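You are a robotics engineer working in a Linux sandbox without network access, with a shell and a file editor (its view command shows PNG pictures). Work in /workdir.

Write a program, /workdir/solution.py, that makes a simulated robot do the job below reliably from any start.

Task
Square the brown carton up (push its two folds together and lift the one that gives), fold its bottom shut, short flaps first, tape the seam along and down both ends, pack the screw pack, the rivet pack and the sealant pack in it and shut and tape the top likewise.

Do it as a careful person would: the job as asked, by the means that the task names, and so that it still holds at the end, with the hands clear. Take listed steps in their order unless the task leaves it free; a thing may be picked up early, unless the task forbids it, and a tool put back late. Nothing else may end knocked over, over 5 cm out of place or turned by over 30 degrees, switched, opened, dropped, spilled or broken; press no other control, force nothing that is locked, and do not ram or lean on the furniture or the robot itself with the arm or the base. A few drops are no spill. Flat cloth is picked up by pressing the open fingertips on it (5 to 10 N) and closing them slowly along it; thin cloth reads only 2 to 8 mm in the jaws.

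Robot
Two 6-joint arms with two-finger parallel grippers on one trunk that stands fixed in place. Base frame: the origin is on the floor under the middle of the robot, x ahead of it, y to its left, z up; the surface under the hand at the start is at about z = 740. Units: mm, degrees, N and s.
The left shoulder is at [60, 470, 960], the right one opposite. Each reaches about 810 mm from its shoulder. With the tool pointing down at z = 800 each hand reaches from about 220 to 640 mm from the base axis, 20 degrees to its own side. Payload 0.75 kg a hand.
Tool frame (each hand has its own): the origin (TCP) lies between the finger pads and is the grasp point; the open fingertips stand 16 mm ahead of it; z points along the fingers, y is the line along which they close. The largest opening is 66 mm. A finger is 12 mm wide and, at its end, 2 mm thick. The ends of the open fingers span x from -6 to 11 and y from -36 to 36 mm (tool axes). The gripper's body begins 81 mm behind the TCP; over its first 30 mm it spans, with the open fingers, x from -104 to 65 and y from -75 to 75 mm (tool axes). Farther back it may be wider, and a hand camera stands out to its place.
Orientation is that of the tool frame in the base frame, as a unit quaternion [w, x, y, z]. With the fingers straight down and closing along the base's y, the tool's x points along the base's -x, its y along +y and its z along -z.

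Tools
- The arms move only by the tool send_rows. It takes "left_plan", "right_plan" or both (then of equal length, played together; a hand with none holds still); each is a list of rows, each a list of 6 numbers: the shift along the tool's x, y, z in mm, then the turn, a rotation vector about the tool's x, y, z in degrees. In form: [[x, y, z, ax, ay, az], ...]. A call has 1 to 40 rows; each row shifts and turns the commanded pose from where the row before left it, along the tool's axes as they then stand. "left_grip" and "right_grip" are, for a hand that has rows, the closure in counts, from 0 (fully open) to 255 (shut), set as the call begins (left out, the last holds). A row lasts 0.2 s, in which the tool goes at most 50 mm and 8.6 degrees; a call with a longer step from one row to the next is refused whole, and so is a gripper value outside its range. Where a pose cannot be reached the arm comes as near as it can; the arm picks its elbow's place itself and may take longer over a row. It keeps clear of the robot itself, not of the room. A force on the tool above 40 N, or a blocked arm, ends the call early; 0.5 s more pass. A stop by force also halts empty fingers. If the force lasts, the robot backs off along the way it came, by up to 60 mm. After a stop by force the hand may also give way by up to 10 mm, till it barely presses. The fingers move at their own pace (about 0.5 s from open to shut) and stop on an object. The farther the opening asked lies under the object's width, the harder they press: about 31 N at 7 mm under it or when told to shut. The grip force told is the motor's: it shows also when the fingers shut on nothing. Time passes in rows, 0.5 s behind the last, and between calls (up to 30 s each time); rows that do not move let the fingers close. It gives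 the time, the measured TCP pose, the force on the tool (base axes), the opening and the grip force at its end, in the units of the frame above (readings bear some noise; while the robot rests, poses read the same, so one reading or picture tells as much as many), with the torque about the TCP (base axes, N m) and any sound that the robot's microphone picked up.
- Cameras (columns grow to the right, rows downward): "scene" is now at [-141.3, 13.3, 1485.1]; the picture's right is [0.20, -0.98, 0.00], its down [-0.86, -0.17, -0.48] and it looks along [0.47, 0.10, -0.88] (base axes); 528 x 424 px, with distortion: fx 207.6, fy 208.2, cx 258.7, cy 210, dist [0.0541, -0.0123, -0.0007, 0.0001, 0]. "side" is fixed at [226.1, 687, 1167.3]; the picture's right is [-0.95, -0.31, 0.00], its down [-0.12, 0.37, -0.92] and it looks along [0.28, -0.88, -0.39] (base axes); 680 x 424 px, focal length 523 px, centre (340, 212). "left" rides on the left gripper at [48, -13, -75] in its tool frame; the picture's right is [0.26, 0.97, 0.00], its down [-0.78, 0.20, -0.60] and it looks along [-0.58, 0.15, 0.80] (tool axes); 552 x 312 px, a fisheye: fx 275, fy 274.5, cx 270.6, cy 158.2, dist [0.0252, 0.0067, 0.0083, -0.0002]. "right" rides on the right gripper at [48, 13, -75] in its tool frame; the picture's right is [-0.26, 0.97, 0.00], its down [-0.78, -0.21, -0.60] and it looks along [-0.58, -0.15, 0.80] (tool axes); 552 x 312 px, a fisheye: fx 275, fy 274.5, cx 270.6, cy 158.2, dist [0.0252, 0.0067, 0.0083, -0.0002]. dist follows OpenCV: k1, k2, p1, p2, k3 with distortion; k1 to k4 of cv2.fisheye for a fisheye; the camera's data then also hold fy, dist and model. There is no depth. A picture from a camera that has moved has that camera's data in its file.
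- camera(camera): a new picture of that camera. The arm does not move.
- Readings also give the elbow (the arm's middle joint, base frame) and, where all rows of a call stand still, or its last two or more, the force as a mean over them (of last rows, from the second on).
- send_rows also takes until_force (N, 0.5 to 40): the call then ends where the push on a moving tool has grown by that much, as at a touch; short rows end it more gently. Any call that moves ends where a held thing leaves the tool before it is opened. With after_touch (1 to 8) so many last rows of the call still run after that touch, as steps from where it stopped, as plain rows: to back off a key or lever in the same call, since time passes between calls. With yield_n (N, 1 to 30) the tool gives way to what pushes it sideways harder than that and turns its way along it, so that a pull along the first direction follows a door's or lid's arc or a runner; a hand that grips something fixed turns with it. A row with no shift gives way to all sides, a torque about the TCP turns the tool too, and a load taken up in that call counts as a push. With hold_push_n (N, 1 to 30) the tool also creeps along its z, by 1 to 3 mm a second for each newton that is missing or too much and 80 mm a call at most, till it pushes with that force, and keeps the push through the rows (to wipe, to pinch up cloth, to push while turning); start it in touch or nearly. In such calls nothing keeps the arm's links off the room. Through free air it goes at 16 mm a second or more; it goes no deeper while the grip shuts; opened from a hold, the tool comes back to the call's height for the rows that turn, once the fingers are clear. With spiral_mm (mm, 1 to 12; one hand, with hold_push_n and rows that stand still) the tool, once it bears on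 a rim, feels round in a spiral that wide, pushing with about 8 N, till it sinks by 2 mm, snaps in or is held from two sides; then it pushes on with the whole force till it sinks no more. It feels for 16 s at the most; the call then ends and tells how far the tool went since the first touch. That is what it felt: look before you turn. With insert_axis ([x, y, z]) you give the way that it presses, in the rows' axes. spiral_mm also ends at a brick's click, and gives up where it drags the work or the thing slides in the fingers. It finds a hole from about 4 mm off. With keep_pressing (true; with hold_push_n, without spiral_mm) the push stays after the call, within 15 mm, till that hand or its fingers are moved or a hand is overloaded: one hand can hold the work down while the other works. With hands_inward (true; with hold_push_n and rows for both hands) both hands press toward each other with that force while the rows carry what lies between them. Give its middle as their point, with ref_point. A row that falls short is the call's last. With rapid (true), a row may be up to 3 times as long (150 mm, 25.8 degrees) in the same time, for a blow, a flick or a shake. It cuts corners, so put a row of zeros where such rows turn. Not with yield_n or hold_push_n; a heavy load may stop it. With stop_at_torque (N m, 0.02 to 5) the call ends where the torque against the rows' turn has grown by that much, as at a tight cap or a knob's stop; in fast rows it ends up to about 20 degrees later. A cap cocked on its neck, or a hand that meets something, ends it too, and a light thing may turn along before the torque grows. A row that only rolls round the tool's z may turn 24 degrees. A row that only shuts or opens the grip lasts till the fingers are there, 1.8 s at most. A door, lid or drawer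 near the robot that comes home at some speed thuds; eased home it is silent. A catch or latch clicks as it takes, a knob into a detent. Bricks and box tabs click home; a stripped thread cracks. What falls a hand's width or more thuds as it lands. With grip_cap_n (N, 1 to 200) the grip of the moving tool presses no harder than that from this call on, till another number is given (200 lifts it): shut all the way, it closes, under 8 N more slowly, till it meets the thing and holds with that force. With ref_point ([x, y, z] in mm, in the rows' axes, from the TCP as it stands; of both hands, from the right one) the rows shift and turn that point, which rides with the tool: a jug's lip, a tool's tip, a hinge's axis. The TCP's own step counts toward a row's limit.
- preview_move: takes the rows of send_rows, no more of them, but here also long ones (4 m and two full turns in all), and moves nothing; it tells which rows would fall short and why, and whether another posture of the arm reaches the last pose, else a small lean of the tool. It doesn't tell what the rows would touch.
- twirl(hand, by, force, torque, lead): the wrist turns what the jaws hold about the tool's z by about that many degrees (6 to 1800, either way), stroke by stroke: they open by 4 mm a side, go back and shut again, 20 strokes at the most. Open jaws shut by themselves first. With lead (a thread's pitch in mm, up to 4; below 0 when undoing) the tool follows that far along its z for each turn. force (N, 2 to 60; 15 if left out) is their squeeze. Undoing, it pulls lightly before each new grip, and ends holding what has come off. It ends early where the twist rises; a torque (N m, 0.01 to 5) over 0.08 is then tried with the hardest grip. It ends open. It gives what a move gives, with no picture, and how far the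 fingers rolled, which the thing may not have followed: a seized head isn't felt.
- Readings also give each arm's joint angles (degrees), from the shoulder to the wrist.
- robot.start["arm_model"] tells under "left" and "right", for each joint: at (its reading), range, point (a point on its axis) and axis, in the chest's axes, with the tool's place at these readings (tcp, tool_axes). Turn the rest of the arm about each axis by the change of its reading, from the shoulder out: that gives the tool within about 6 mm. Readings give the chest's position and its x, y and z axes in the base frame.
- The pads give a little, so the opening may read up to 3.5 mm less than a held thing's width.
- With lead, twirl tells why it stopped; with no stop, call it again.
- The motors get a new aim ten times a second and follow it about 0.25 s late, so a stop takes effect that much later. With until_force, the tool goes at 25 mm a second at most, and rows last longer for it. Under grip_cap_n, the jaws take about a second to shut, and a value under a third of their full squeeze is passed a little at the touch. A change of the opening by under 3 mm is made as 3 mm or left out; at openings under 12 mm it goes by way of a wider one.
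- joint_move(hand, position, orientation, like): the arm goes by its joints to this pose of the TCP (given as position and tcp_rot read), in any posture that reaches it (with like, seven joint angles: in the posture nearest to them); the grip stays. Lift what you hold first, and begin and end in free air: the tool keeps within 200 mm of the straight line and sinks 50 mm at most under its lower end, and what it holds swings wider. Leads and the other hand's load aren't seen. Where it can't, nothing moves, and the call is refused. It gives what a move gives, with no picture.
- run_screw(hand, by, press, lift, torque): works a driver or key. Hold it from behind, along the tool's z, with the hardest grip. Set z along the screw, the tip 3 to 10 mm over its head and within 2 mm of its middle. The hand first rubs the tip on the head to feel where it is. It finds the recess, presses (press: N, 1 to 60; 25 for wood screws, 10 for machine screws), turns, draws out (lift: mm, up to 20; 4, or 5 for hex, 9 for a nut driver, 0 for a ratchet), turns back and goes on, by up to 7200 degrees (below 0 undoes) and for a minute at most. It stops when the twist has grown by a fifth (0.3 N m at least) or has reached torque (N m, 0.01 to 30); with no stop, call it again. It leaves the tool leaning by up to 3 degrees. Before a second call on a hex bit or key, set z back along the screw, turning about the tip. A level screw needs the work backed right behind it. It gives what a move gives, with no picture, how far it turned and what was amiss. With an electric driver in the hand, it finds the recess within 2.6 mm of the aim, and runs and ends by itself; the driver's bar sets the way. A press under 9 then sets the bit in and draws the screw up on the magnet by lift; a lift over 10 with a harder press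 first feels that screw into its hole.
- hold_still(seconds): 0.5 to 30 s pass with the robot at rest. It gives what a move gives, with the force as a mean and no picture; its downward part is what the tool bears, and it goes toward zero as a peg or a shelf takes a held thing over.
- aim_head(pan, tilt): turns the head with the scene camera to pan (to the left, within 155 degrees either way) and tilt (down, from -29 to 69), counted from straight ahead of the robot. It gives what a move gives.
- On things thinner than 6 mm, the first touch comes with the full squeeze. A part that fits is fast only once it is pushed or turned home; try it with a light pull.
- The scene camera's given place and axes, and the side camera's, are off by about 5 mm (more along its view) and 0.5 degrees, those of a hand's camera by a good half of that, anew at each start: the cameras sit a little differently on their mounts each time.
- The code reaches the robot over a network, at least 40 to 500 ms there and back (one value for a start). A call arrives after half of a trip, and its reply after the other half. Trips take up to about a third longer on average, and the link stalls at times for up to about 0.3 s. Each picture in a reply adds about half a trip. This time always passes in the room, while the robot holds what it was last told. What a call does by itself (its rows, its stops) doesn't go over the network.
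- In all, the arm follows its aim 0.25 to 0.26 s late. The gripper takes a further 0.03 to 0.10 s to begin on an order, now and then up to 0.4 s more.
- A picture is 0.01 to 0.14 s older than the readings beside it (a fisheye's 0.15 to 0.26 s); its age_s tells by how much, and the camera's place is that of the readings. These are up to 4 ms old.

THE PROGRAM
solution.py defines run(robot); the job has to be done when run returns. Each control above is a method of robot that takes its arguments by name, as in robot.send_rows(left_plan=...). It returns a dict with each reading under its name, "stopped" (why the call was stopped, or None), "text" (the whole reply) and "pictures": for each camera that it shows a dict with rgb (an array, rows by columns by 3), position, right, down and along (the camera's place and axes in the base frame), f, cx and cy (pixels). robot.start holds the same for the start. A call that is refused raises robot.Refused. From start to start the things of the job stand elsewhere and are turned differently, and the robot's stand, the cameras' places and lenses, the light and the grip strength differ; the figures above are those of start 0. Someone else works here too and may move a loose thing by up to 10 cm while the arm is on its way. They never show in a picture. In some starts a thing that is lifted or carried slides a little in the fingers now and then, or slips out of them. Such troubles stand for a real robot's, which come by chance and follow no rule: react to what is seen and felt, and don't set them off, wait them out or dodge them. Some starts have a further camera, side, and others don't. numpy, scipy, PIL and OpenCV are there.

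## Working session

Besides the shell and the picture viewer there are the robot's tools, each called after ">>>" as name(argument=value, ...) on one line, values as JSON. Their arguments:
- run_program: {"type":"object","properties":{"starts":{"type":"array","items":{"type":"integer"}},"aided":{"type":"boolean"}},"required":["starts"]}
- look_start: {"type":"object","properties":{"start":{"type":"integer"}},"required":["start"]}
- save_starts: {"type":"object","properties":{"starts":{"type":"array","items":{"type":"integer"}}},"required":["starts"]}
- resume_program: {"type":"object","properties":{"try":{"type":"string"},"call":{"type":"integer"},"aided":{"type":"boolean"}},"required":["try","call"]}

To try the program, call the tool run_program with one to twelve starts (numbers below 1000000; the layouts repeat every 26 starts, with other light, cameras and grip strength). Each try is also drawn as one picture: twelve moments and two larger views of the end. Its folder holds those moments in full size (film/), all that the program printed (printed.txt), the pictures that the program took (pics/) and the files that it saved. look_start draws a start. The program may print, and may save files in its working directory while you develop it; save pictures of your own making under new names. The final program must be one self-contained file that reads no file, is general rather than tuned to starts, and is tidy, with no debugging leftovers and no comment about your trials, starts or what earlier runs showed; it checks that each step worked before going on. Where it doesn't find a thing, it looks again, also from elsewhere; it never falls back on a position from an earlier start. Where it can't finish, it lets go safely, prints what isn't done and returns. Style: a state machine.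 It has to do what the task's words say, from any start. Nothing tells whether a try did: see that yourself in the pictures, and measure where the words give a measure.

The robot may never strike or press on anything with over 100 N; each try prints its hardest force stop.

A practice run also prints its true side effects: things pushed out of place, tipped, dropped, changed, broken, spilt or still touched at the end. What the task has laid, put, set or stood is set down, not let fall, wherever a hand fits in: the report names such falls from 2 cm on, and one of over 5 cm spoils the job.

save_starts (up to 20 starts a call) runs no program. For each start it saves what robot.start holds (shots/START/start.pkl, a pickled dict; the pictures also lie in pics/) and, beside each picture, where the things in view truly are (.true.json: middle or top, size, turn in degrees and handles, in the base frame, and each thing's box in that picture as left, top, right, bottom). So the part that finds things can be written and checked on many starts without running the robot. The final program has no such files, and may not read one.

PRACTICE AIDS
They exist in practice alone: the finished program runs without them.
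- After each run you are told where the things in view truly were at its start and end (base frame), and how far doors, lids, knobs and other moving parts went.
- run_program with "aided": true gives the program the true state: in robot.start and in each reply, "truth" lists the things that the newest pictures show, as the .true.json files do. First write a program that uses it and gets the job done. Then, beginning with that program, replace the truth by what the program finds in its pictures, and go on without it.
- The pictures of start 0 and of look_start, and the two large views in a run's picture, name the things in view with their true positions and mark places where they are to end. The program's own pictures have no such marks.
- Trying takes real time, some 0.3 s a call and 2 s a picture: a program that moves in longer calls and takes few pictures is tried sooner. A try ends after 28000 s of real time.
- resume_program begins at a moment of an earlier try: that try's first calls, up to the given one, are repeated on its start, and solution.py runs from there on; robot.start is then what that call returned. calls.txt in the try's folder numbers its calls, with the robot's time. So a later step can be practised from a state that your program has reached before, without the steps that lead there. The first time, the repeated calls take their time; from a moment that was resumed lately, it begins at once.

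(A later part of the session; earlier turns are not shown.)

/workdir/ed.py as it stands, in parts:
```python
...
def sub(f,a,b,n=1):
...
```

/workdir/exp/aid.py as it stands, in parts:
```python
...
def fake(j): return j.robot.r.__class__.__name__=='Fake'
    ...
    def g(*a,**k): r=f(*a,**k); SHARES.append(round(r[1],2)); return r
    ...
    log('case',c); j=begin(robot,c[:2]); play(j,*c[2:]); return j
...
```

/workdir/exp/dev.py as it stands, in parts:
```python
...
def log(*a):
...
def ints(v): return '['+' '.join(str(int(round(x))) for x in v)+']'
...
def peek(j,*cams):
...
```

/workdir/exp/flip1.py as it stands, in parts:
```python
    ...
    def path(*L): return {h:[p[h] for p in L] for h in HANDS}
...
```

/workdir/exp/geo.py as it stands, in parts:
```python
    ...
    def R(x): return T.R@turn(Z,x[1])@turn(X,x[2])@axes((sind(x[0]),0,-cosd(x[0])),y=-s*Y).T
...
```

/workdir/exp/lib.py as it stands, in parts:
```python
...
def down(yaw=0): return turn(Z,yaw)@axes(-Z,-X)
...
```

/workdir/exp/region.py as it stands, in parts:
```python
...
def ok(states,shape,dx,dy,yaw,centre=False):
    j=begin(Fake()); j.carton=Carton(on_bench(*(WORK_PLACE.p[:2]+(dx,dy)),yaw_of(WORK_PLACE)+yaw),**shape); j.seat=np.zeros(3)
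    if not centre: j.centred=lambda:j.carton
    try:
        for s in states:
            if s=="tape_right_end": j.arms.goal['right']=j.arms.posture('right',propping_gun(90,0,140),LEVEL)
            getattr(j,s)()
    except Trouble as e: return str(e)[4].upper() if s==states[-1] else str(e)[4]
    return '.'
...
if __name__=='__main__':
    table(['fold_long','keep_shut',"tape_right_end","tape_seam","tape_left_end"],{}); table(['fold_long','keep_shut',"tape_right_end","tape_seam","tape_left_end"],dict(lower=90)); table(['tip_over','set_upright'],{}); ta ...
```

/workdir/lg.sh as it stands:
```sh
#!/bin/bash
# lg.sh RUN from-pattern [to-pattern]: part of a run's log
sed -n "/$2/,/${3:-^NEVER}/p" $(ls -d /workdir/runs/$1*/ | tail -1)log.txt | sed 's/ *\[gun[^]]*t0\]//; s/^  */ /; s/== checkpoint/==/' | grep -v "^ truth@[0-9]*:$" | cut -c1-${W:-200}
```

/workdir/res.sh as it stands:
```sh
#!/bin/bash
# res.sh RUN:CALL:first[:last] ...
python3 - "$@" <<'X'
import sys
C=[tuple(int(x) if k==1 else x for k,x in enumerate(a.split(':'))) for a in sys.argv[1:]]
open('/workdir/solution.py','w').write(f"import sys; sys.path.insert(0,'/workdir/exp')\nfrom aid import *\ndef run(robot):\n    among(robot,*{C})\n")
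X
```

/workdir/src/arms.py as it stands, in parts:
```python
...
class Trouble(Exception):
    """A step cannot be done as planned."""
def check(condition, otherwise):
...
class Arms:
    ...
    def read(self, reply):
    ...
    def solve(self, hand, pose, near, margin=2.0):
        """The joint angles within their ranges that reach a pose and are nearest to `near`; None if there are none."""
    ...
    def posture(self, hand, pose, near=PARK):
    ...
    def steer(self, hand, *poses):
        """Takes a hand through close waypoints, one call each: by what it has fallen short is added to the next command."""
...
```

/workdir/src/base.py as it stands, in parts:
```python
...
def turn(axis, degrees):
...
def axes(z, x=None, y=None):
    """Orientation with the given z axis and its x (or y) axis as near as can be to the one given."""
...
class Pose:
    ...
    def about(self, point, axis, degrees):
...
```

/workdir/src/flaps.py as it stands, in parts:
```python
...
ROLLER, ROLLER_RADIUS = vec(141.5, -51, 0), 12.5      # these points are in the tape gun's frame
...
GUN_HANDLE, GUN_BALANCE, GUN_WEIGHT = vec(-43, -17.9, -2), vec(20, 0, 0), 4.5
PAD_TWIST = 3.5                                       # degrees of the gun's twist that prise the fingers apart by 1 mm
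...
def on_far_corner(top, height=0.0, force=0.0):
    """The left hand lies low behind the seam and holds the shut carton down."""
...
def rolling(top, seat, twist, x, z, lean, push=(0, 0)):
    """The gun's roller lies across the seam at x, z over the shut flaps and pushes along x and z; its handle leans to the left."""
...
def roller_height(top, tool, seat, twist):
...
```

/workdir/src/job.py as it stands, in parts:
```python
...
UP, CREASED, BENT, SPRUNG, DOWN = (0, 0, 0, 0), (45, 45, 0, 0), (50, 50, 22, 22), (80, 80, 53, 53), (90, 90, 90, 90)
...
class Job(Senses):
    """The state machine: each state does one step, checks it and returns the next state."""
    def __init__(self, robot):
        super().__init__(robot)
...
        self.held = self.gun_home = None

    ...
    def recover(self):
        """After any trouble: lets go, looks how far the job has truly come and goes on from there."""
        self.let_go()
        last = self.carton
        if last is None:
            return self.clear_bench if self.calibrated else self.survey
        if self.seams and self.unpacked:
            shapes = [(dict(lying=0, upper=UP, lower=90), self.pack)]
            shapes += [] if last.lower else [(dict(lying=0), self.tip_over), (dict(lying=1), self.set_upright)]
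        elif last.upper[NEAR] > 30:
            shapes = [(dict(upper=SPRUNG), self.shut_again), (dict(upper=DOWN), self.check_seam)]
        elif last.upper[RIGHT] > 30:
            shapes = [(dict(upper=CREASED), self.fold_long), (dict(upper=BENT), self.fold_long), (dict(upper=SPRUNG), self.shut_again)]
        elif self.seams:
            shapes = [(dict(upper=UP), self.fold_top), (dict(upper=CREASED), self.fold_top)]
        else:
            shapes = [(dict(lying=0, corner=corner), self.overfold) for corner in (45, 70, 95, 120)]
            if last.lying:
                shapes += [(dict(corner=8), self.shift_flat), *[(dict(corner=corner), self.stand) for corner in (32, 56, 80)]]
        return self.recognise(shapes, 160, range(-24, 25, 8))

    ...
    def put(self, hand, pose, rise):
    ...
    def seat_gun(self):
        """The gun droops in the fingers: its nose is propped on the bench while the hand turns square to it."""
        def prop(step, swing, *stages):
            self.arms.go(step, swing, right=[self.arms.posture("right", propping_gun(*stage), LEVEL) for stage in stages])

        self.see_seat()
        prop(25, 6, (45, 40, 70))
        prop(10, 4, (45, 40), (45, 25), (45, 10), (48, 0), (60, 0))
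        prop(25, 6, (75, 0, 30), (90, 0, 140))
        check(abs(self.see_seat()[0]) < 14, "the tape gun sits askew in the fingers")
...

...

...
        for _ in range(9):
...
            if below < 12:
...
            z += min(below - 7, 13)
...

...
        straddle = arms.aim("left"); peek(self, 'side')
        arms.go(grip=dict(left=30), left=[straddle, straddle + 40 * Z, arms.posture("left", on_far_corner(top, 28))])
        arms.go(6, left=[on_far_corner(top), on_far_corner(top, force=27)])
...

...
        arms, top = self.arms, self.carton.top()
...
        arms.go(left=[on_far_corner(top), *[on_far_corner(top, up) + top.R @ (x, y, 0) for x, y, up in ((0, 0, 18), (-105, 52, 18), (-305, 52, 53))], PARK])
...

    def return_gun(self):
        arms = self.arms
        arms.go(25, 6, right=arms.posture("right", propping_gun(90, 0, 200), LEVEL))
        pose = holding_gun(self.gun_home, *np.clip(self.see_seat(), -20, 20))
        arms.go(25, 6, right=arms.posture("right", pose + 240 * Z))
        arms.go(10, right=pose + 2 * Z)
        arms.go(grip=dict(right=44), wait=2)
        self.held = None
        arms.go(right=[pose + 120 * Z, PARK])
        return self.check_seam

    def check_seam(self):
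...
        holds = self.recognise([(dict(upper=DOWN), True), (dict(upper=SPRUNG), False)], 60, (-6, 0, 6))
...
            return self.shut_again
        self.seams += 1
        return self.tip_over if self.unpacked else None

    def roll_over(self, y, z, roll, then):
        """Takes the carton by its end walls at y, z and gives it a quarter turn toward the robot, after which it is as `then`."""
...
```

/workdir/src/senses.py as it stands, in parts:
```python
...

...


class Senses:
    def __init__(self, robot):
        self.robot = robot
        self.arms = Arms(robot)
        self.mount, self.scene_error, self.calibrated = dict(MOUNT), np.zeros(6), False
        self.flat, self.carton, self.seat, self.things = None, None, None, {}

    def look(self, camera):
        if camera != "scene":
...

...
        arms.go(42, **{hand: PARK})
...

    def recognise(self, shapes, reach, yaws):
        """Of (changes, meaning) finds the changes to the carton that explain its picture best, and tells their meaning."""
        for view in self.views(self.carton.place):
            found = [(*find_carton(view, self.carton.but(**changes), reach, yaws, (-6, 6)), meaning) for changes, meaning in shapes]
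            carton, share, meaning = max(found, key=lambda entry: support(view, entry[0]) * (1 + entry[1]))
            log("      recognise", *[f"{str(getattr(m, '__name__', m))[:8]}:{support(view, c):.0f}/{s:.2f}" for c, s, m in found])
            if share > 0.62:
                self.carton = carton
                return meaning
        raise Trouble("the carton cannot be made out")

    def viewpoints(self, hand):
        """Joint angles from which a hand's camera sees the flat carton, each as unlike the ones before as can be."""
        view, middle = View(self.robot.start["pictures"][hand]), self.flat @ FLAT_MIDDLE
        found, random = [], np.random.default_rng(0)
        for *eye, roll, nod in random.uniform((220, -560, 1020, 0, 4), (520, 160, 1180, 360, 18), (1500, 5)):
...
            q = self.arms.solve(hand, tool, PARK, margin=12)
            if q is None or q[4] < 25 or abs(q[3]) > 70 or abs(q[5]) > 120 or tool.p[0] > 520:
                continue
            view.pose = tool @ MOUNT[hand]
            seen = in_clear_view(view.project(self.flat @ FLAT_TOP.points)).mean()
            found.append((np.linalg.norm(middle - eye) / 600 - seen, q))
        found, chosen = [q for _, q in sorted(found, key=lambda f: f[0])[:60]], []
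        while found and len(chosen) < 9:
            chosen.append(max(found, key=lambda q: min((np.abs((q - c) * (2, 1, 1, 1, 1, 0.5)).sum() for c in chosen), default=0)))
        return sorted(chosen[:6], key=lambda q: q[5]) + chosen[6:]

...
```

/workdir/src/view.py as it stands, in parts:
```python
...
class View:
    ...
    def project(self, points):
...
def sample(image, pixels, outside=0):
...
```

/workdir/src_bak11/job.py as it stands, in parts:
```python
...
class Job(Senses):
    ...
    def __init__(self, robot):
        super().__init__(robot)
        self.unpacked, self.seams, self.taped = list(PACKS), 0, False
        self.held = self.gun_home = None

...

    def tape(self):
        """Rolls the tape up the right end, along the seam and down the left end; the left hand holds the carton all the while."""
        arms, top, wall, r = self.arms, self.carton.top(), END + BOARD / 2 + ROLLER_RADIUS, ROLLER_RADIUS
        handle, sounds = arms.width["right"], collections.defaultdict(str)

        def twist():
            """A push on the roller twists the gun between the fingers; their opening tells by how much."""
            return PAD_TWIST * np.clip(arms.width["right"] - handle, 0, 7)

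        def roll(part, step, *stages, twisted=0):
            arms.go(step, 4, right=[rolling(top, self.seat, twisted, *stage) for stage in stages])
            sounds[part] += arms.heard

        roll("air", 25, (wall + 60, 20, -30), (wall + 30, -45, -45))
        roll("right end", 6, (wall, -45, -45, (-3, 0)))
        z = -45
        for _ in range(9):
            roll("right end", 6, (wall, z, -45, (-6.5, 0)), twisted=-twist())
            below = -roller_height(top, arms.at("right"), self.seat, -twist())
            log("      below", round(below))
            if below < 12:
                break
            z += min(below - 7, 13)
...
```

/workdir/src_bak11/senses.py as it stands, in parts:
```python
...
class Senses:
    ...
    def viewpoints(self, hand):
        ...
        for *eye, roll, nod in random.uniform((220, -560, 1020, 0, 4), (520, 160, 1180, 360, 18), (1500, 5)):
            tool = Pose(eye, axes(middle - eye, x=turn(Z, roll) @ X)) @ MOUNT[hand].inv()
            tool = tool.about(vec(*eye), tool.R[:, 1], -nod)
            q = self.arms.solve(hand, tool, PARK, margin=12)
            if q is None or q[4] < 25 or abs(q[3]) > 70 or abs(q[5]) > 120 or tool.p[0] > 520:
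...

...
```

```bash
cd /workdir && python3 - <<'E'
from ed import *
sub('senses','''class Senses:''','''def facing(hand, eye, target, roll, nod):
    """Tool pose from which the hand's camera, at `eye`, sees a target some degrees above the middle of its picture."""
    tool = Pose(eye, axes(target - eye, x=turn(Z, roll) @ X)) @ MOUNT[hand].inv()
    return tool.about(eye, tool.R[:, 1], -nod)


class Senses:''')
sub('senses','''            tool = Pose(eye, axes(middle - eye, x=turn(Z, roll) @ X)) @ MOUNT[hand].inv()
            tool = tool.about(vec(*eye), tool.R[:, 1], -nod)
''','''            tool = facing(hand, vec(*eye), middle, roll, nod)
''')
sub('senses','''    def recognise(self''','''    def see_tape(self, hand):
        """Whether tape, which is browner than card, runs from the middle of the seam and down the end wall on a hand's side."""
        arms, top, s = self.arms, self.carton.top(), OWN_SIDE[hand]
        tools = [facing(hand, top @ (s * 240, 0, 100), top @ (s * 105, 0, -15), roll, 10) for roll in range(0, 360, 10)]
        options = [q for tool in tools if (q := arms.solve(hand, tool, PARK, margin=8)) is not None and q[4] > 15]
        check(options, "the tape cannot be looked at")
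        arms.go(42, grip={hand: OPEN}, **{hand: min(options, key=lambda q: np.abs(q - PARK).sum())})
        view, gains = self.look(hand), []
        arms.go(42, **{hand: PARK})
        for face in ([(x, 2 * BOARD) for x in (5, 35, 70, 100)], [(END + 2, z) for z in (-10, -20, -30)]):
            brown = sample(view.brown, view.project(top @ [[(s * x, y, z) for y in range(-75, 76, 5)] for x, z in face]))
            card = np.r_[0.35, brown[:, :7].ravel(), brown[:, -7:].ravel()]
            gains += list(np.median(brown[:, 11:20], axis=1) / np.median(card[card > 0.11]))
        log("      tape", ints(100 * np.array(gains)))
        return min(gains) > 1.08

    def recognise(self''')
put('job','tape','''
    def tape(self):
        """Rolls the tape up the right end, along the seam and down the left end; the left hand holds the carton all the while."""
        arms, top, wall, r = self.arms, self.carton.top(), END + BOARD / 2 + ROLLER_RADIUS, ROLLER_RADIUS

        def roll(step, *stages, twist=0):
            arms.go(step, 4, right=[rolling(top, self.seat, twist, *stage) for stage in stages])

        roll(25, (wall + 60, 20, -30), (wall + 30, -42, -45))
        roll(6, (wall, -42, -45, (-3, 0)))
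        z, handle = -42, arms.width["right"]
        for _ in range(9):
            twist = -PAD_TWIST * np.clip(arms.width["right"] - handle, 0, 7)
            below = -roller_height(top, arms.at("right"), self.seat, twist)
            ...
''') if 0 else None
s=open('src/job.py').read()
a=s.index('    def tape(self):'); b=s.index('    def return_gun(self):')
s=s[:a]+'''    def roll(self, step, *stages, twist=0):
        self.arms.go(step, 4, right=[rolling(self.carton.top(), self.seat, twist, *stage) for stage in stages])

    def tape_right_end(self):
        """Rolls up the wall. The push twists the gun between the fingers, and their opening tells by how much."""
        arms, z, handle = self.arms, -43, self.arms.width["right"]
        twist = lambda: -PAD_TWIST * np.clip(arms.width["right"] - handle, 0, 7)
        self.roll(25, (AT_WALL + 60, 20, -30), (AT_WALL + 30, z, -45))
        self.roll(6, (AT_WALL, z, -45, (-3, 0)))
        for _ in range(9):
            self.roll(6, (AT_WALL, z, -45, (-6.5, 0)), twist=twist())
            below = -roller_height(self.carton.top(), arms.at("right"), self.seat, twist())
            if below < 12:
                return self.tape_seam
            z += min(below - 7, 13)
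        raise Trouble("the roller does not get up the wall")

    def tape_seam(self):
        """Rolls over the edge and along the seam; once the tape holds the flaps, the left hand moves aside and holds the carton."""
        arms, top, r = self.arms, self.carton.top(), ROLLER_RADIUS
        self.roll(6, (AT_WALL + 2, -10, -42), (AT_WALL + 4, 10, -32), (AT_WALL - 8, r + 14, -15), (108, r + 10, -5), (108, r, 0), (108, r, 0, (0, -6)))
        self.roll(6, (20, r, 5, (-2, -6)), (20, r, 5, (0, -9)))
        straddle = arms.aim("left"); peek(self, 'side')
        arms.go(grip=dict(left=30), left=[straddle, straddle + 40 * Z, arms.posture("left", on_far_corner(top, 28))])
        arms.go(6, left=[on_far_corner(top), on_far_corner(top, force=27)])
        self.roll(12, (-112, r, 20, (0, -6)))
        check("rip" in arms.heard, "no tape has come off the roll")
        return self.tape_left_end

    def tape_left_end(self):
        """The hand twists the roller against the wall until tape is heard to come off the roll, and then rolls it down."""
        arms, top = self.arms, self.carton.top()
        self.roll(6, (-116, ROLLER_RADIUS, 25), (-AT_WALL, 15, 45), (-AT_WALL - 8, 2, 62), (-AT_WALL - 10, -18, 70), (-AT_WALL, -18, 70))
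        rolled, twist = 0, 0
        while rolled < 36 and twist < 22 and not (rolled and "snap" in arms.heard):
            arms.steer("right", rolling(top, self.seat, twist, 2 - AT_WALL, -18 - rolled, 70, (3, 0))); peek(self, 'side')
            twist += 0 if rolled and "rip" in arms.heard else 2
            rolled += 8 if rolled or "rip" in arms.heard else 0
        self.roll(6, (-AT_WALL - 14, -10 - rolled, 62))
        arms.go(left=[on_far_corner(top), *[on_far_corner(top, up) + top.R @ (x, y, 0) for x, y, up in ((0, 0, 18), (-105, 52, 18), (-305, 52, 53))], PARK])
        self.roll(15, (-185, -35, 30), (-205, -30, 15))
        self.roll(25, (-190, 60, 10), (120, 80, 0))
        return self.return_gun

'''+s[b:]
open('src/job.py','w').write(s)
sub('job','        return self.tape\n','        return self.tape_right_end\n')
put('job','check_seam','''
    def check_seam(self):
        """The tape has to hold the flaps down, and to reach down both ends."""
        holds = self.recognise([(dict(upper=DOWN), True), (dict(upper=SPRUNG), False)], 60, (-6, 0, 6))
        if not (holds and all(map(self.see_tape, HANDS))):
            return self.shut_again
        self.seams += 1
        return self.tip_over if self.unpacked else None
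''')
sub('job','self.unpacked, self.seams, self.taped = list(PACKS), 0, False','self.unpacked, self.seams = list(PACKS), 0')
sub('flaps','''GUN_HANDLE, GUN_BALANCE, GUN_WEIGHT''','''AT_WALL = END + BOARD / 2 + ROLLER_RADIUS
GUN_HANDLE, GUN_BALANCE, GUN_WEIGHT''')
sub('exp/region.py',"'tape'",'"tape_right_end","tape_seam","tape_left_end"',0)
sub('exp/region.py','''if s=="tape_right_end","tape_seam","tape_left_end"''','if s=="tape_right_end"')
s=open('exp/aid.py').read()
s+='''_tape=Job.see_tape
Job.see_tape=lambda j,h: _tape(j,h) or fake(j)
'''
open('exp/aid.py','w').write(s)
E
./res.sh 086_start31:211:tape_right_end; ./dry.py; W=190 ./lg.sh 086_start35 'checkpoint 253' '^#288'
```

```text
t136 !! left table 11 lowest 772
t155 !! right table 14 lowest 847
t156 !! right table 14 lowest 847
t194 !! right table 12 lowest 845
t195 !! right table 12 lowest 845
t230 !! right table 12 lowest 845
t231 !! right table 13 lowest 846
t387 !! right table 14 lowest 823
t388 !! right table 12 lowest 816
dry ok, time 443
== 253 after check_seam
-- tip_over
#254 t526 L[394 42 930] e[-1 1 1] a0 F[1 0 2] w66 R[513 -365 933] e[1 -3 3] a1 F[0 0 2] w66
#255 t528 L[413 -13 890] e[1 3 0] a0 F[-3 3 2] w66 R[498 -304 892] e[0 0 3] a0 F[-7 0 2] w66
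#256 t530 L[419 -22 891] e[4 3 1] a1 F[-8 22 3] w66 R[500 -303 893] e[3 -9 3] a1 F[1 -18 2] w66
#257 t536 L[328 -31 885] e[12 6 8] a2 F[-4 21 7] w66 R[405 -308 880] e[2 -3 3] a1 F[1 -14 6] w66
#258 t539 L[293 31 916] e[-2 1 -1] a1 F[3 -4 -5] w66 R[421 -373 915] e[1 -2 -2] a0 F[4 0 -3] w66
 truth@259: Kbf=90 [carton 372 -168 742 y-75 t0] fbf=90 lbf=90 lw=89 rbf=90 rw=89
 carton [377 -165] y-75 c89 moved [0 6 -3] fit 0.9 err [-1 9 0 0]
== 260 after tip_over
-- set_upright
#261 t545 L[343 44 912] e[-2 0 2] a1 F[-3 1 2] w66 R[452 -364 911] e[0 0 1] a0 F[-4 0 1] w66
#262 t546 L[362 -12 872] e[0 1 2] a0 F[-2 4 3] w66 R[440 -304 872] e[0 1 2] a0 F[-5 0 4] w66
#263 t548 L[369 -19 871] e[5 4 1] a1 F[-8 23 2] w66 R[442 -303 873] e[4 -8 2] a1 F[-1 -20 2] w66
#264 t554 L[323 -35 828] e[4 2 9] a2 F[-8 28 10] w66 R[405 -308 821] e[1 -4 2] a1 F[0 -19 6] w66
#265 t557 L[295 31 857] e[-2 1 -2] a0 F[1 -3 -3] w66 R[422 -373 856] e[0 -2 -3] a1 F[4 -1 -4] w66
 truth@266: Kbf=90 [carton 481 -138 792 y-74 t90] fbf=90 lbf=90 lw=89 rbf=90 rw=89
 carton [402 -158] y-73 c89 moved [1 2 -1] fit 0.9 err [-3 8 1 -1]
#267 t561 L[528 186 952] e[0 0 0] a0 F[2 0 -2] w66 R[646 -542 1021] e[0 0 0] a0 F[1 -2 -1] w66 left hand out of reach, : row 16 (row 16: the arm can't take that pose from this posture; short
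#268 t563 L[530 185 967] e[2 -1 15] a2 F[-4 4 2] w66 R[646 -538 1040] e[0 4 19] a2 F[-4 0 2] w66
#269 t564 L[531 187 964] e[3 1 13] a1 F[5 -2 -4] w66 R[649 -537 1036] e[3 5 16] a2 F[6 -2 -3] w66
== 270 after set_upright
-- pack
 scr [77 -90 833 0] err [6 0 1]  riv [86 -1 833 0] err [6 0 1]  sea [72 90 833 0] err [4 -2 1] fit 0.0 0.0 0.0 0.0 0.41 0.45 0.0 0.35 0.99 0.0 0.0 0.0 0.0 0.0 0.0 0.0 0.0 1.0 0.34 0.11 0.28 
 truth@272: [carton 481 -138 792 y-74 t90] fbf=90 lbf=90 lw=89 rw=89
 carton [402 -158] y-73 c89 moved [0 0 0] fit 0.88 err [-3 8 1 -1]
screw pack (12, 20, 180) 18.400981350539535
#273 t576 R[74 -94 930] e[2 -5 -3] a1 F[0 2 -3] w66
#274 t577 R[108 -91 931] e[0 -1 -2] a0 F[0 5 -1] w66
 close  scr [80 -92 833 0] err [9 -2 1] moved [3 -2] fit 0.94
#277 t579 R[75 -91 907] e[-1 0 -2] a1 F[1 1 2] w66
 close  scr [80 -92 833 0] err [9 -2 1] moved [0 0] fit 1.0
#280 t582 R[73 -92 895] e[-2 0 0] a0 F[0 0 3] w66
#281 t583 R[76 -90 865] e[0 1 0] a0 F[0 1 2] w66
#282 t584 R[76 -91 865] e[1 0 -1] a0 F[-1 0 4] w50
#283 t585 R[77 -93 929] e[1 -2 -4] a1 F[0 0 -7] w50
#284 t587 R[150 -202 1031] e[0 -2 -2] a1 F[0 6 -1] w50
#285 t595 R[419 -109 996] e[1 -1 -3] a1 F[-5 -4 -4] w50
#286 t599 R[418 -101 810] e[0 7 10] a2 F[-2 2 14] w50
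#287 t600 R[422 -103 808] e[0 0 0] a0 F[1 1 1] w50 stopped in row 2 (right hand): passed its limit at 40 N 
#288 t601 R[418 -98 811] e[-3 5 2] a1 F[0 1 2] w64
```

```bash
cd /workdir && for r in 29 34 35; do echo $r; W=130 ./lg.sh 086_start$r 'after set_upright' 'fold_top' | grep -B1 -A2 "R\[[34].. -[12].. [78].*w[345]\|pack (" | grep "R\[[34].. -[012].. [78]\|pack (\|^ carton" | head -15; done; ls runs/086_start35/pics | sed -n 1,400p | grep -c .; ls runs/086_start35/p29*png runs/086_start35/p3[012]*png
```

```text
29
 carton [399 -155] y-72 c88 moved [0 0 0] fit 0.92 err [-3 -1 1 -3]
screw pack (12, 20, 180) 18.400981350539535
#284 t602 R[414 -110 797] e[-1 -5 -2] a1 F[0 2 0] w51
#285 t603 R[418 -108 787] e[4 -4 2] a1 F[-2 -3 4] w51
#286 t605 R[418 -108 787] e[4 -3 2] a1 F[1 2 0] w65
 carton [399 -155] y-72 c88 moved [0 0 0] fit 0.93 err [-3 0 1 -3]
rivet pack (-16, 20, 0) 20.33071834734727
#309 t646 R[443 -201 797] e[0 -5 -1] a0 F[0 1 1] w46
#310 t647 R[442 -203 783] e[0 -7 0] a1 F[-6 -6 7] w46
#311 t649 R[442 -203 783] e[-1 -7 0] a1 F[-2 -1 0] w60
 carton [399 -155] y-72 c88 moved [0 0 0] fit 0.92 err [-3 0 1 -3]
sealant pack (-12, -16, 180) 26.356242307854313
#334 t695 R[378 -167 798] e[0 -4 0] a0 F[1 1 2] w38
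#335 t696 R[378 -168 788] e[0 -5 5] a1 F[-6 -8 11] w38
#336 t698 R[377 -169 788] e[-1 -6 5] a1 F[-4 -3 2] w52
34
 carton [403 -160] y-73 c89 moved [0 0 0] fit 0.91 err [-5 1 1 -1]
screw pack (12, 20, 180) 18.400981350539535
#298 t683 R[417 -113 796] e[-2 -3 -3] a1 F[-1 1 -1] w51
#299 t684 R[419 -111 785] e[0 -1 0] a0 F[0 0 3] w51
#300 t687 R[419 -110 785] e[0 -1 0] a0 F[0 1 0] w65
 carton [403 -160] y-73 c89 moved [0 0 0] fit 0.92 err [-4 2 1 -1]
rivet pack (-16, 20, 0) 20.33071834734727
#323 t732 R[445 -204 798] e[-1 -2 -1] a0 F[0 0 1] w46
#324 t733 R[445 -203 783] e[-1 -1 -1] a0 F[1 1 1] w46
#325 t734 R[444 -204 782] e[-1 -2 -1] a0 F[2 1 2] w60
 carton [403 -160] y-73 c89 moved [0 0 0] fit 0.91 err [-5 1 1 -1]
sealant pack (-12, -16, 180) 26.356242307854313
#348 t779 R[379 -170 799] e[-3 -2 1] a0 F[0 0 1] w37
#349 t780 R[378 -171 788] e[-4 -4 6] a1 F[-9 -10 16] w37
#350 t782 R[377 -172 789] e[-5 -4 6] a2 F[-3 -3 2] w51
35
 carton [402 -158] y-73 c89 moved [0 0 0] fit 0.88 err [-3 8 1 -1]
screw pack (12, 20, 180) 18.400981350539535
#286 t599 R[418 -101 810] e[0 7 10] a2 F[-2 2 14] w50
#287 t600 R[422 -103 808] e[0 0 0] a0 F[1 1 1] w50 stopped in row 2 (right hand): passed its limit at 40 N 
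 carton [386 -109] y-52 c89 moved [-52 -1 20] fit 0.83 err [0 8 1 -2]
rivet pack (-16, 20, 0) 20.33071834734727
#313 t643 R[448 -123 832] e[8 10 34] a4 F[-11 -5 33] w46
#314 t645 R[450 -119 819] e[0 0 0] a0 F[-2 0 3] w46 stopped in row 2 (right hand): passed its limit at 42 N 
#315 t646 R[451 -118 821] e[1 1 2] a0 F[-2 0 0] w59
 carton [386 -111] y-53 c89 moved [2 -1 0] fit 0.85 err [0 9 0 -2]
sealant pack (12, -16, 0) 26.356242307854313
 carton [386 -112] y-53 c91 moved [0 0 0] fit 0.83 err [1 9 0 1]
sealant pack (12, -16, 0) 26.356242307854313
#361 t723 R[370 -118 812] e[2 7 15] a1 F[-3 -3 17] w34
#362 t724 R[369 -117 793] e[1 7 11] a2 F[-3 0 22] w35
216
runs/086_start35/p293_right.png
runs/086_start35/p296_scene.png
runs/086_start35/p297_scene.png
runs/086_start35/p303_right.png
runs/086_start35/p306_right.png
runs/086_start35/p320_right.png
runs/086_start35/p323_scene.png
runs/086_start35/p324_scene.png
```

```bash
cd /workdir && R=runs/086_start; ls ${R}35/p36*png ${R}34/p35*png; ./mont.py v/a.png 2 1 ${R}35/p293_right.png ${R}35/p368_right.png ${R}34/p355_right.png ${R}29/p341_right.png; for r in 27 28 29 31 34 35; do grep -m1 -A3 "'left': array" ${R}$r/log.txt | tr -d '\n' | sed 's/  */ /g' | cut -c1-260; echo; grep " carton \[" ${R}$r/log.txt | sed 's/.*err//' | head -9 | tr -d '\n'; echo;  grep " close" ${R}$r/log.txt | sed 's/.*err//; s/moved.*//' | awk 'NR%2==0' | head -8 | tr -d '\n'; echo; done
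```

```text
runs/086_start34/p355_right.png
runs/086_start34/p358_scene.png
runs/086_start35/p368_right.png
(624, 1104, 3)
[0.7 1.3 0.6 0.5 0.7 0.3 0.4 0.4 0.5 0.2 0.8 0.3] {'left': array([-1.6, -0.5, 0.1, 3.4, -0.3, 1.5]), 'right': array([-0.4, -0.4, 0.3, 0.9, -2.1, -2.9])} [398.8 -99.6 740. ] truth@46: [gun 428 -514 769 y1 t0]== checkpoint 47 after survey-- clear_bench


 [6 0 1]  [5 0 0] 
[0.6 0.9 1. 0.4 0.6 0.6 0.4 0.5 0.4 0.6 0.3 0.3] {'left': array([ 0.9, -1.3, 2.1, -2.3, -0.7, -1.5]), 'right': array([-0.4, -0.6, 0.7, 1.1, 0.4, -0.1])} [ 515.4 -160.8 740. ] truth@46: [carton 519 -160 742 y-111 t0] [gun 483 -619 769 y13 t0]== checkpoint 47 af

 [1 -2 -1 0] [3 0 -1 -1] [0 0 0 0] [0 1 -1 2] [-2 0 -1 3] [-1 1 -2 3] [1 2 -1 1] [0 -1 0 0] [1 0 0 0]
 [-4 5 0]  [0 4 -1]  [-3 3 0]  [-1 2 1] 
[0.3 0.5 0.3 0.3 0.4 0.5 0.2 0.4 0.2 0.3 0.6 0.3] {'left': array([-0.5, -0.2, -0.1, 1.6, 0.4, 1.6]), 'right': array([ 0.2, 0. , -0.1, -0.7, 0.7, 1.1])} [ 487.3 -132.1 740. ] truth@46: [gun 456 -523 769 y8 t0]== checkpoint 47 after survey-- clear_bench

 [0 1 0 0] [-1 0 -1 1] [1 3 0 0] [-1 4 0 3] [-2 2 -1 3] [-1 4 -2 3] [-1 2 0 1] [0 1 0 0] [-3 0 1 -3]
 [4 -2 0]  [4 -2 0]  [14 14 1]  [1 -1 0]  [0 0 0]  [1 -1 0]  [-24 -1 0]  [1 -1 0] 
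[0.3 0.4 0.4 0.4 0.5 0.6 0.3 0.3 0.3 0.3 0.6 0.3] {'left': array([-0.1, -0.1, 0. , 0.1, 1.4, 1.8]), 'right': array([ 1.5, -0.2, 0.3, -3.8, 0.5, 3.9])} [ 502. -207.8 740. ] truth@46: [carton 507 -209 742 y-95 t0] [gun 459 -568 769 y3 t0]== checkpoint 47 after s

 [-2 -3 1 0] [-4 -1 -1 4] [-2 -1 0 0] [-3 0 0 1] [-3 -1 -1 3] [-2 -2 -1 3] [-2 -2 0 2] [-2 -3 1 0] [-2 -3 1 0]
 [8 -5 0]  [-1 0 0]  [0 0 0]  [1 2 0]  [1 2 0]  [1 2 0]  [1 2 0]  [1 2 0] 
[0.4 0.4 0.5 0.7 0.5 0.3 0.3 0.7 0.5 0.8 0.7] {'left': array([ 1.6, -0.8, 0.4, -4.4, 0.2, 2.5]), 'right': array([ 0.9, -0. , 0.2, -0.9, -1.5, -1.4])} [ 355.6 -173.5 740. ] truth@50: [gun 409 -575 769 y-1 t0]== checkpoint 51 after survey-- clear_bench

      carton [443 -187] y-79 c26 moved [5 -1 0] fit 0.98 [-2 3 0 -1] [-3 4 1 0] [-4 6 1 3] [-3 2 2 0] [-2 5 -1 3] [-3 2 1 1] [-2 2 1 0] [-5 1 1 -1]
 [1 3 1]  [2 2 1]  [6 0 1]  [9 4 0]  [2 0 1]  [3 -2 1]  [25 -2 1]  [9 5 1] 
[0.6 0.6 0.4 0.8 0.5 0.2 0.5 0.3 0.6 0.5 0.3 0.3] {'left': array([-2.1, -0.8, 1.4, 1.7, 1.2, 3.6]), 'right': array([ 1.2, -0.4, 0.5, -1.8, -3.4, -1.2])} [ 420.4 -267.6 740. ] truth@46: [carton 413 -271 742 y-85 t0] [gun 409 -651 769 y-1 t0]== checkpoint 47 aft

 [-3 10 1 1] [-2 12 1 1] [-1 10 0 0] [-2 12 0 2] [-2 8 1 -1] [-2 13 -2 3] [-2 12 0 1] [-1 9 0 0] [-3 8 1 -1]
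 [3 4 1]  [1 9 1]  [11 9 1]  [17 3 0]  [9 -2 1]  [7 -1 1]  [5 -2 0]  [8 -1 0] 
```

View /workdir/v/a.png

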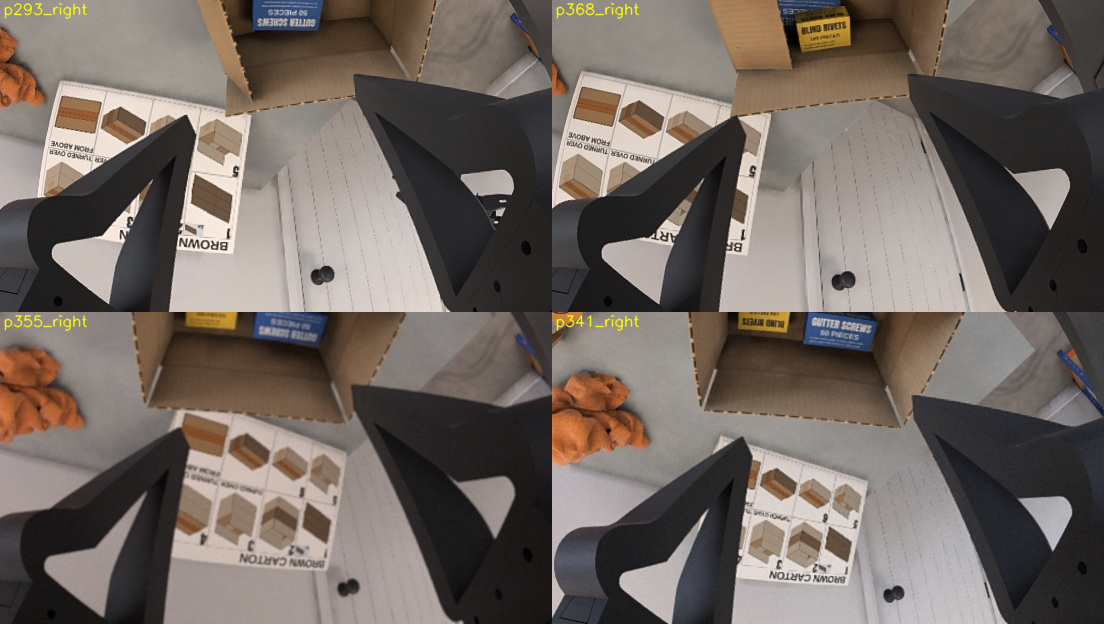

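```bash
cd /workdir && grep -h -B1 -A1 "out of reach" runs/086_start34/log.txt runs/086_start29/log.txt | grep -v truth | cut -c1-330; grep -h "out of reach" runs/086_start35/log.txt | cut -c100-400; cat > /tmp/x.py <<'E'
import sys; sys.path.insert(0,'/workdir/exp')
from aid import *
for r in ('29','31','34','35'):
    last={}
    for l in open(f'/workdir/runs/086_start{r}/joints2.txt'):
        h,n,g,q,*_=json.loads(l); g=vec(*g); q=vec(*q)
        if h in last and (last[h][4]*g[4]<0 and r=='34' and n<450 or np.abs(g-q).max()>12): print(r,n,h[0],ints(last[h]),ints(g),ints(q-g) if np.abs(g-q).max()>5 else '')
        last[h]=g
E
python3 /tmp/x.py | head -50
```

```text
      true droop -1
#243 t540 R[496 -536 1079] e[0 0 0] a0 F[-6 0 -6] w22 right hand out of reach, : row 8 (row 8: the arm can't take that pose from this posture; short by 6.0 mm and 5.0 degrees)
   386, in return_gun 170, in go
--
#247 t543 L[374 470 1180] e[0 0 5] a1 F[0 0 1] w30 R[498 -535 1079] e[2 0 0] a1 F[-5 1 -3] w22
#248 t545 R[499 -538 1082] e[0 0 0] a0 F[-1 -2 -8] w22 right hand out of reach, : row 4 (row 4: the arm can't take that pose from this posture; short by 12.0 mm and 0.0 degrees)
#249 t547 R[491 -506 1147] e[1 1 10] a2 F[6 -2 -2] w22
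--
      carton [404 -166] y-77 c90 moved [0 0 0] fit 0.86 err [-2 3 1 -1]
#532 t1219 L[517 125 945] e[0 0 0] a0 F[-1 -1 1] w66 R[444 -370 913] e[0 0 0] a0 F[1 0 2] w66 left hand out of reach, : row 23 (row 23: the arm can't take that pose from this posture; short by 6.0 mm and 1.0 degrees)
#534 t1222 L[361 18 848] e[-2 -1 -3] a1 F[-4 3 2] w66
--
      true droop -3
#745 t1580 R[503 -524 1082] e[0 0 0] a0 F[-4 0 -6] w22 right hand out of reach, : row 8 (row 8: the arm can't take that pose from this posture; short by 6.0 mm and 5.0 degrees)
   386, in return_gun 170, in go
 hand out of reach, : row 16 (row 16: the arm can't take that pose from this posture; short by 22.0 mm and 3.0 degrees)
29 749 r [-5 -19 134 0 -25 0] [-7 -15 126 -2 0 37] [0 0 -1 -16 1 16]
34 142 l [0 -15 85 0 95 0] [35 28 103 -79 -63 50] 
34 149 l [47 11 132 -41 -49 24] [50 9 93 27 36 -38] 
34 205 r [-5 14 89 0 73 0] [-5 1 139 0 -20 0] 
34 247 r [-5 -19 134 0 -25 0] [-9 -16 128 -7 -2 40] [0 0 0 -17 0 17]
34 252 r [-5 -19 134 0 -25 0] [-21 -4 103 0 82 160] 
34 266 l [0 -15 85 0 95 0] [40 28 119 -41 -58 66] 
34 266 r [0 -15 85 0 95 0] [-12 37 100 -99 -92 88] 
34 281 l [55 37 128 -18 -70 5] [0 -15 85 0 95 0] 
34 281 r [-16 41 114 -105 -91 25] [0 -15 85 0 95 0] 
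34 402 r [-5 14 89 0 73 0] [-5 1 139 0 -20 0] 
34 440 r [-5 -19 134 0 -25 0] [-21 -4 103 0 82 160] 
```

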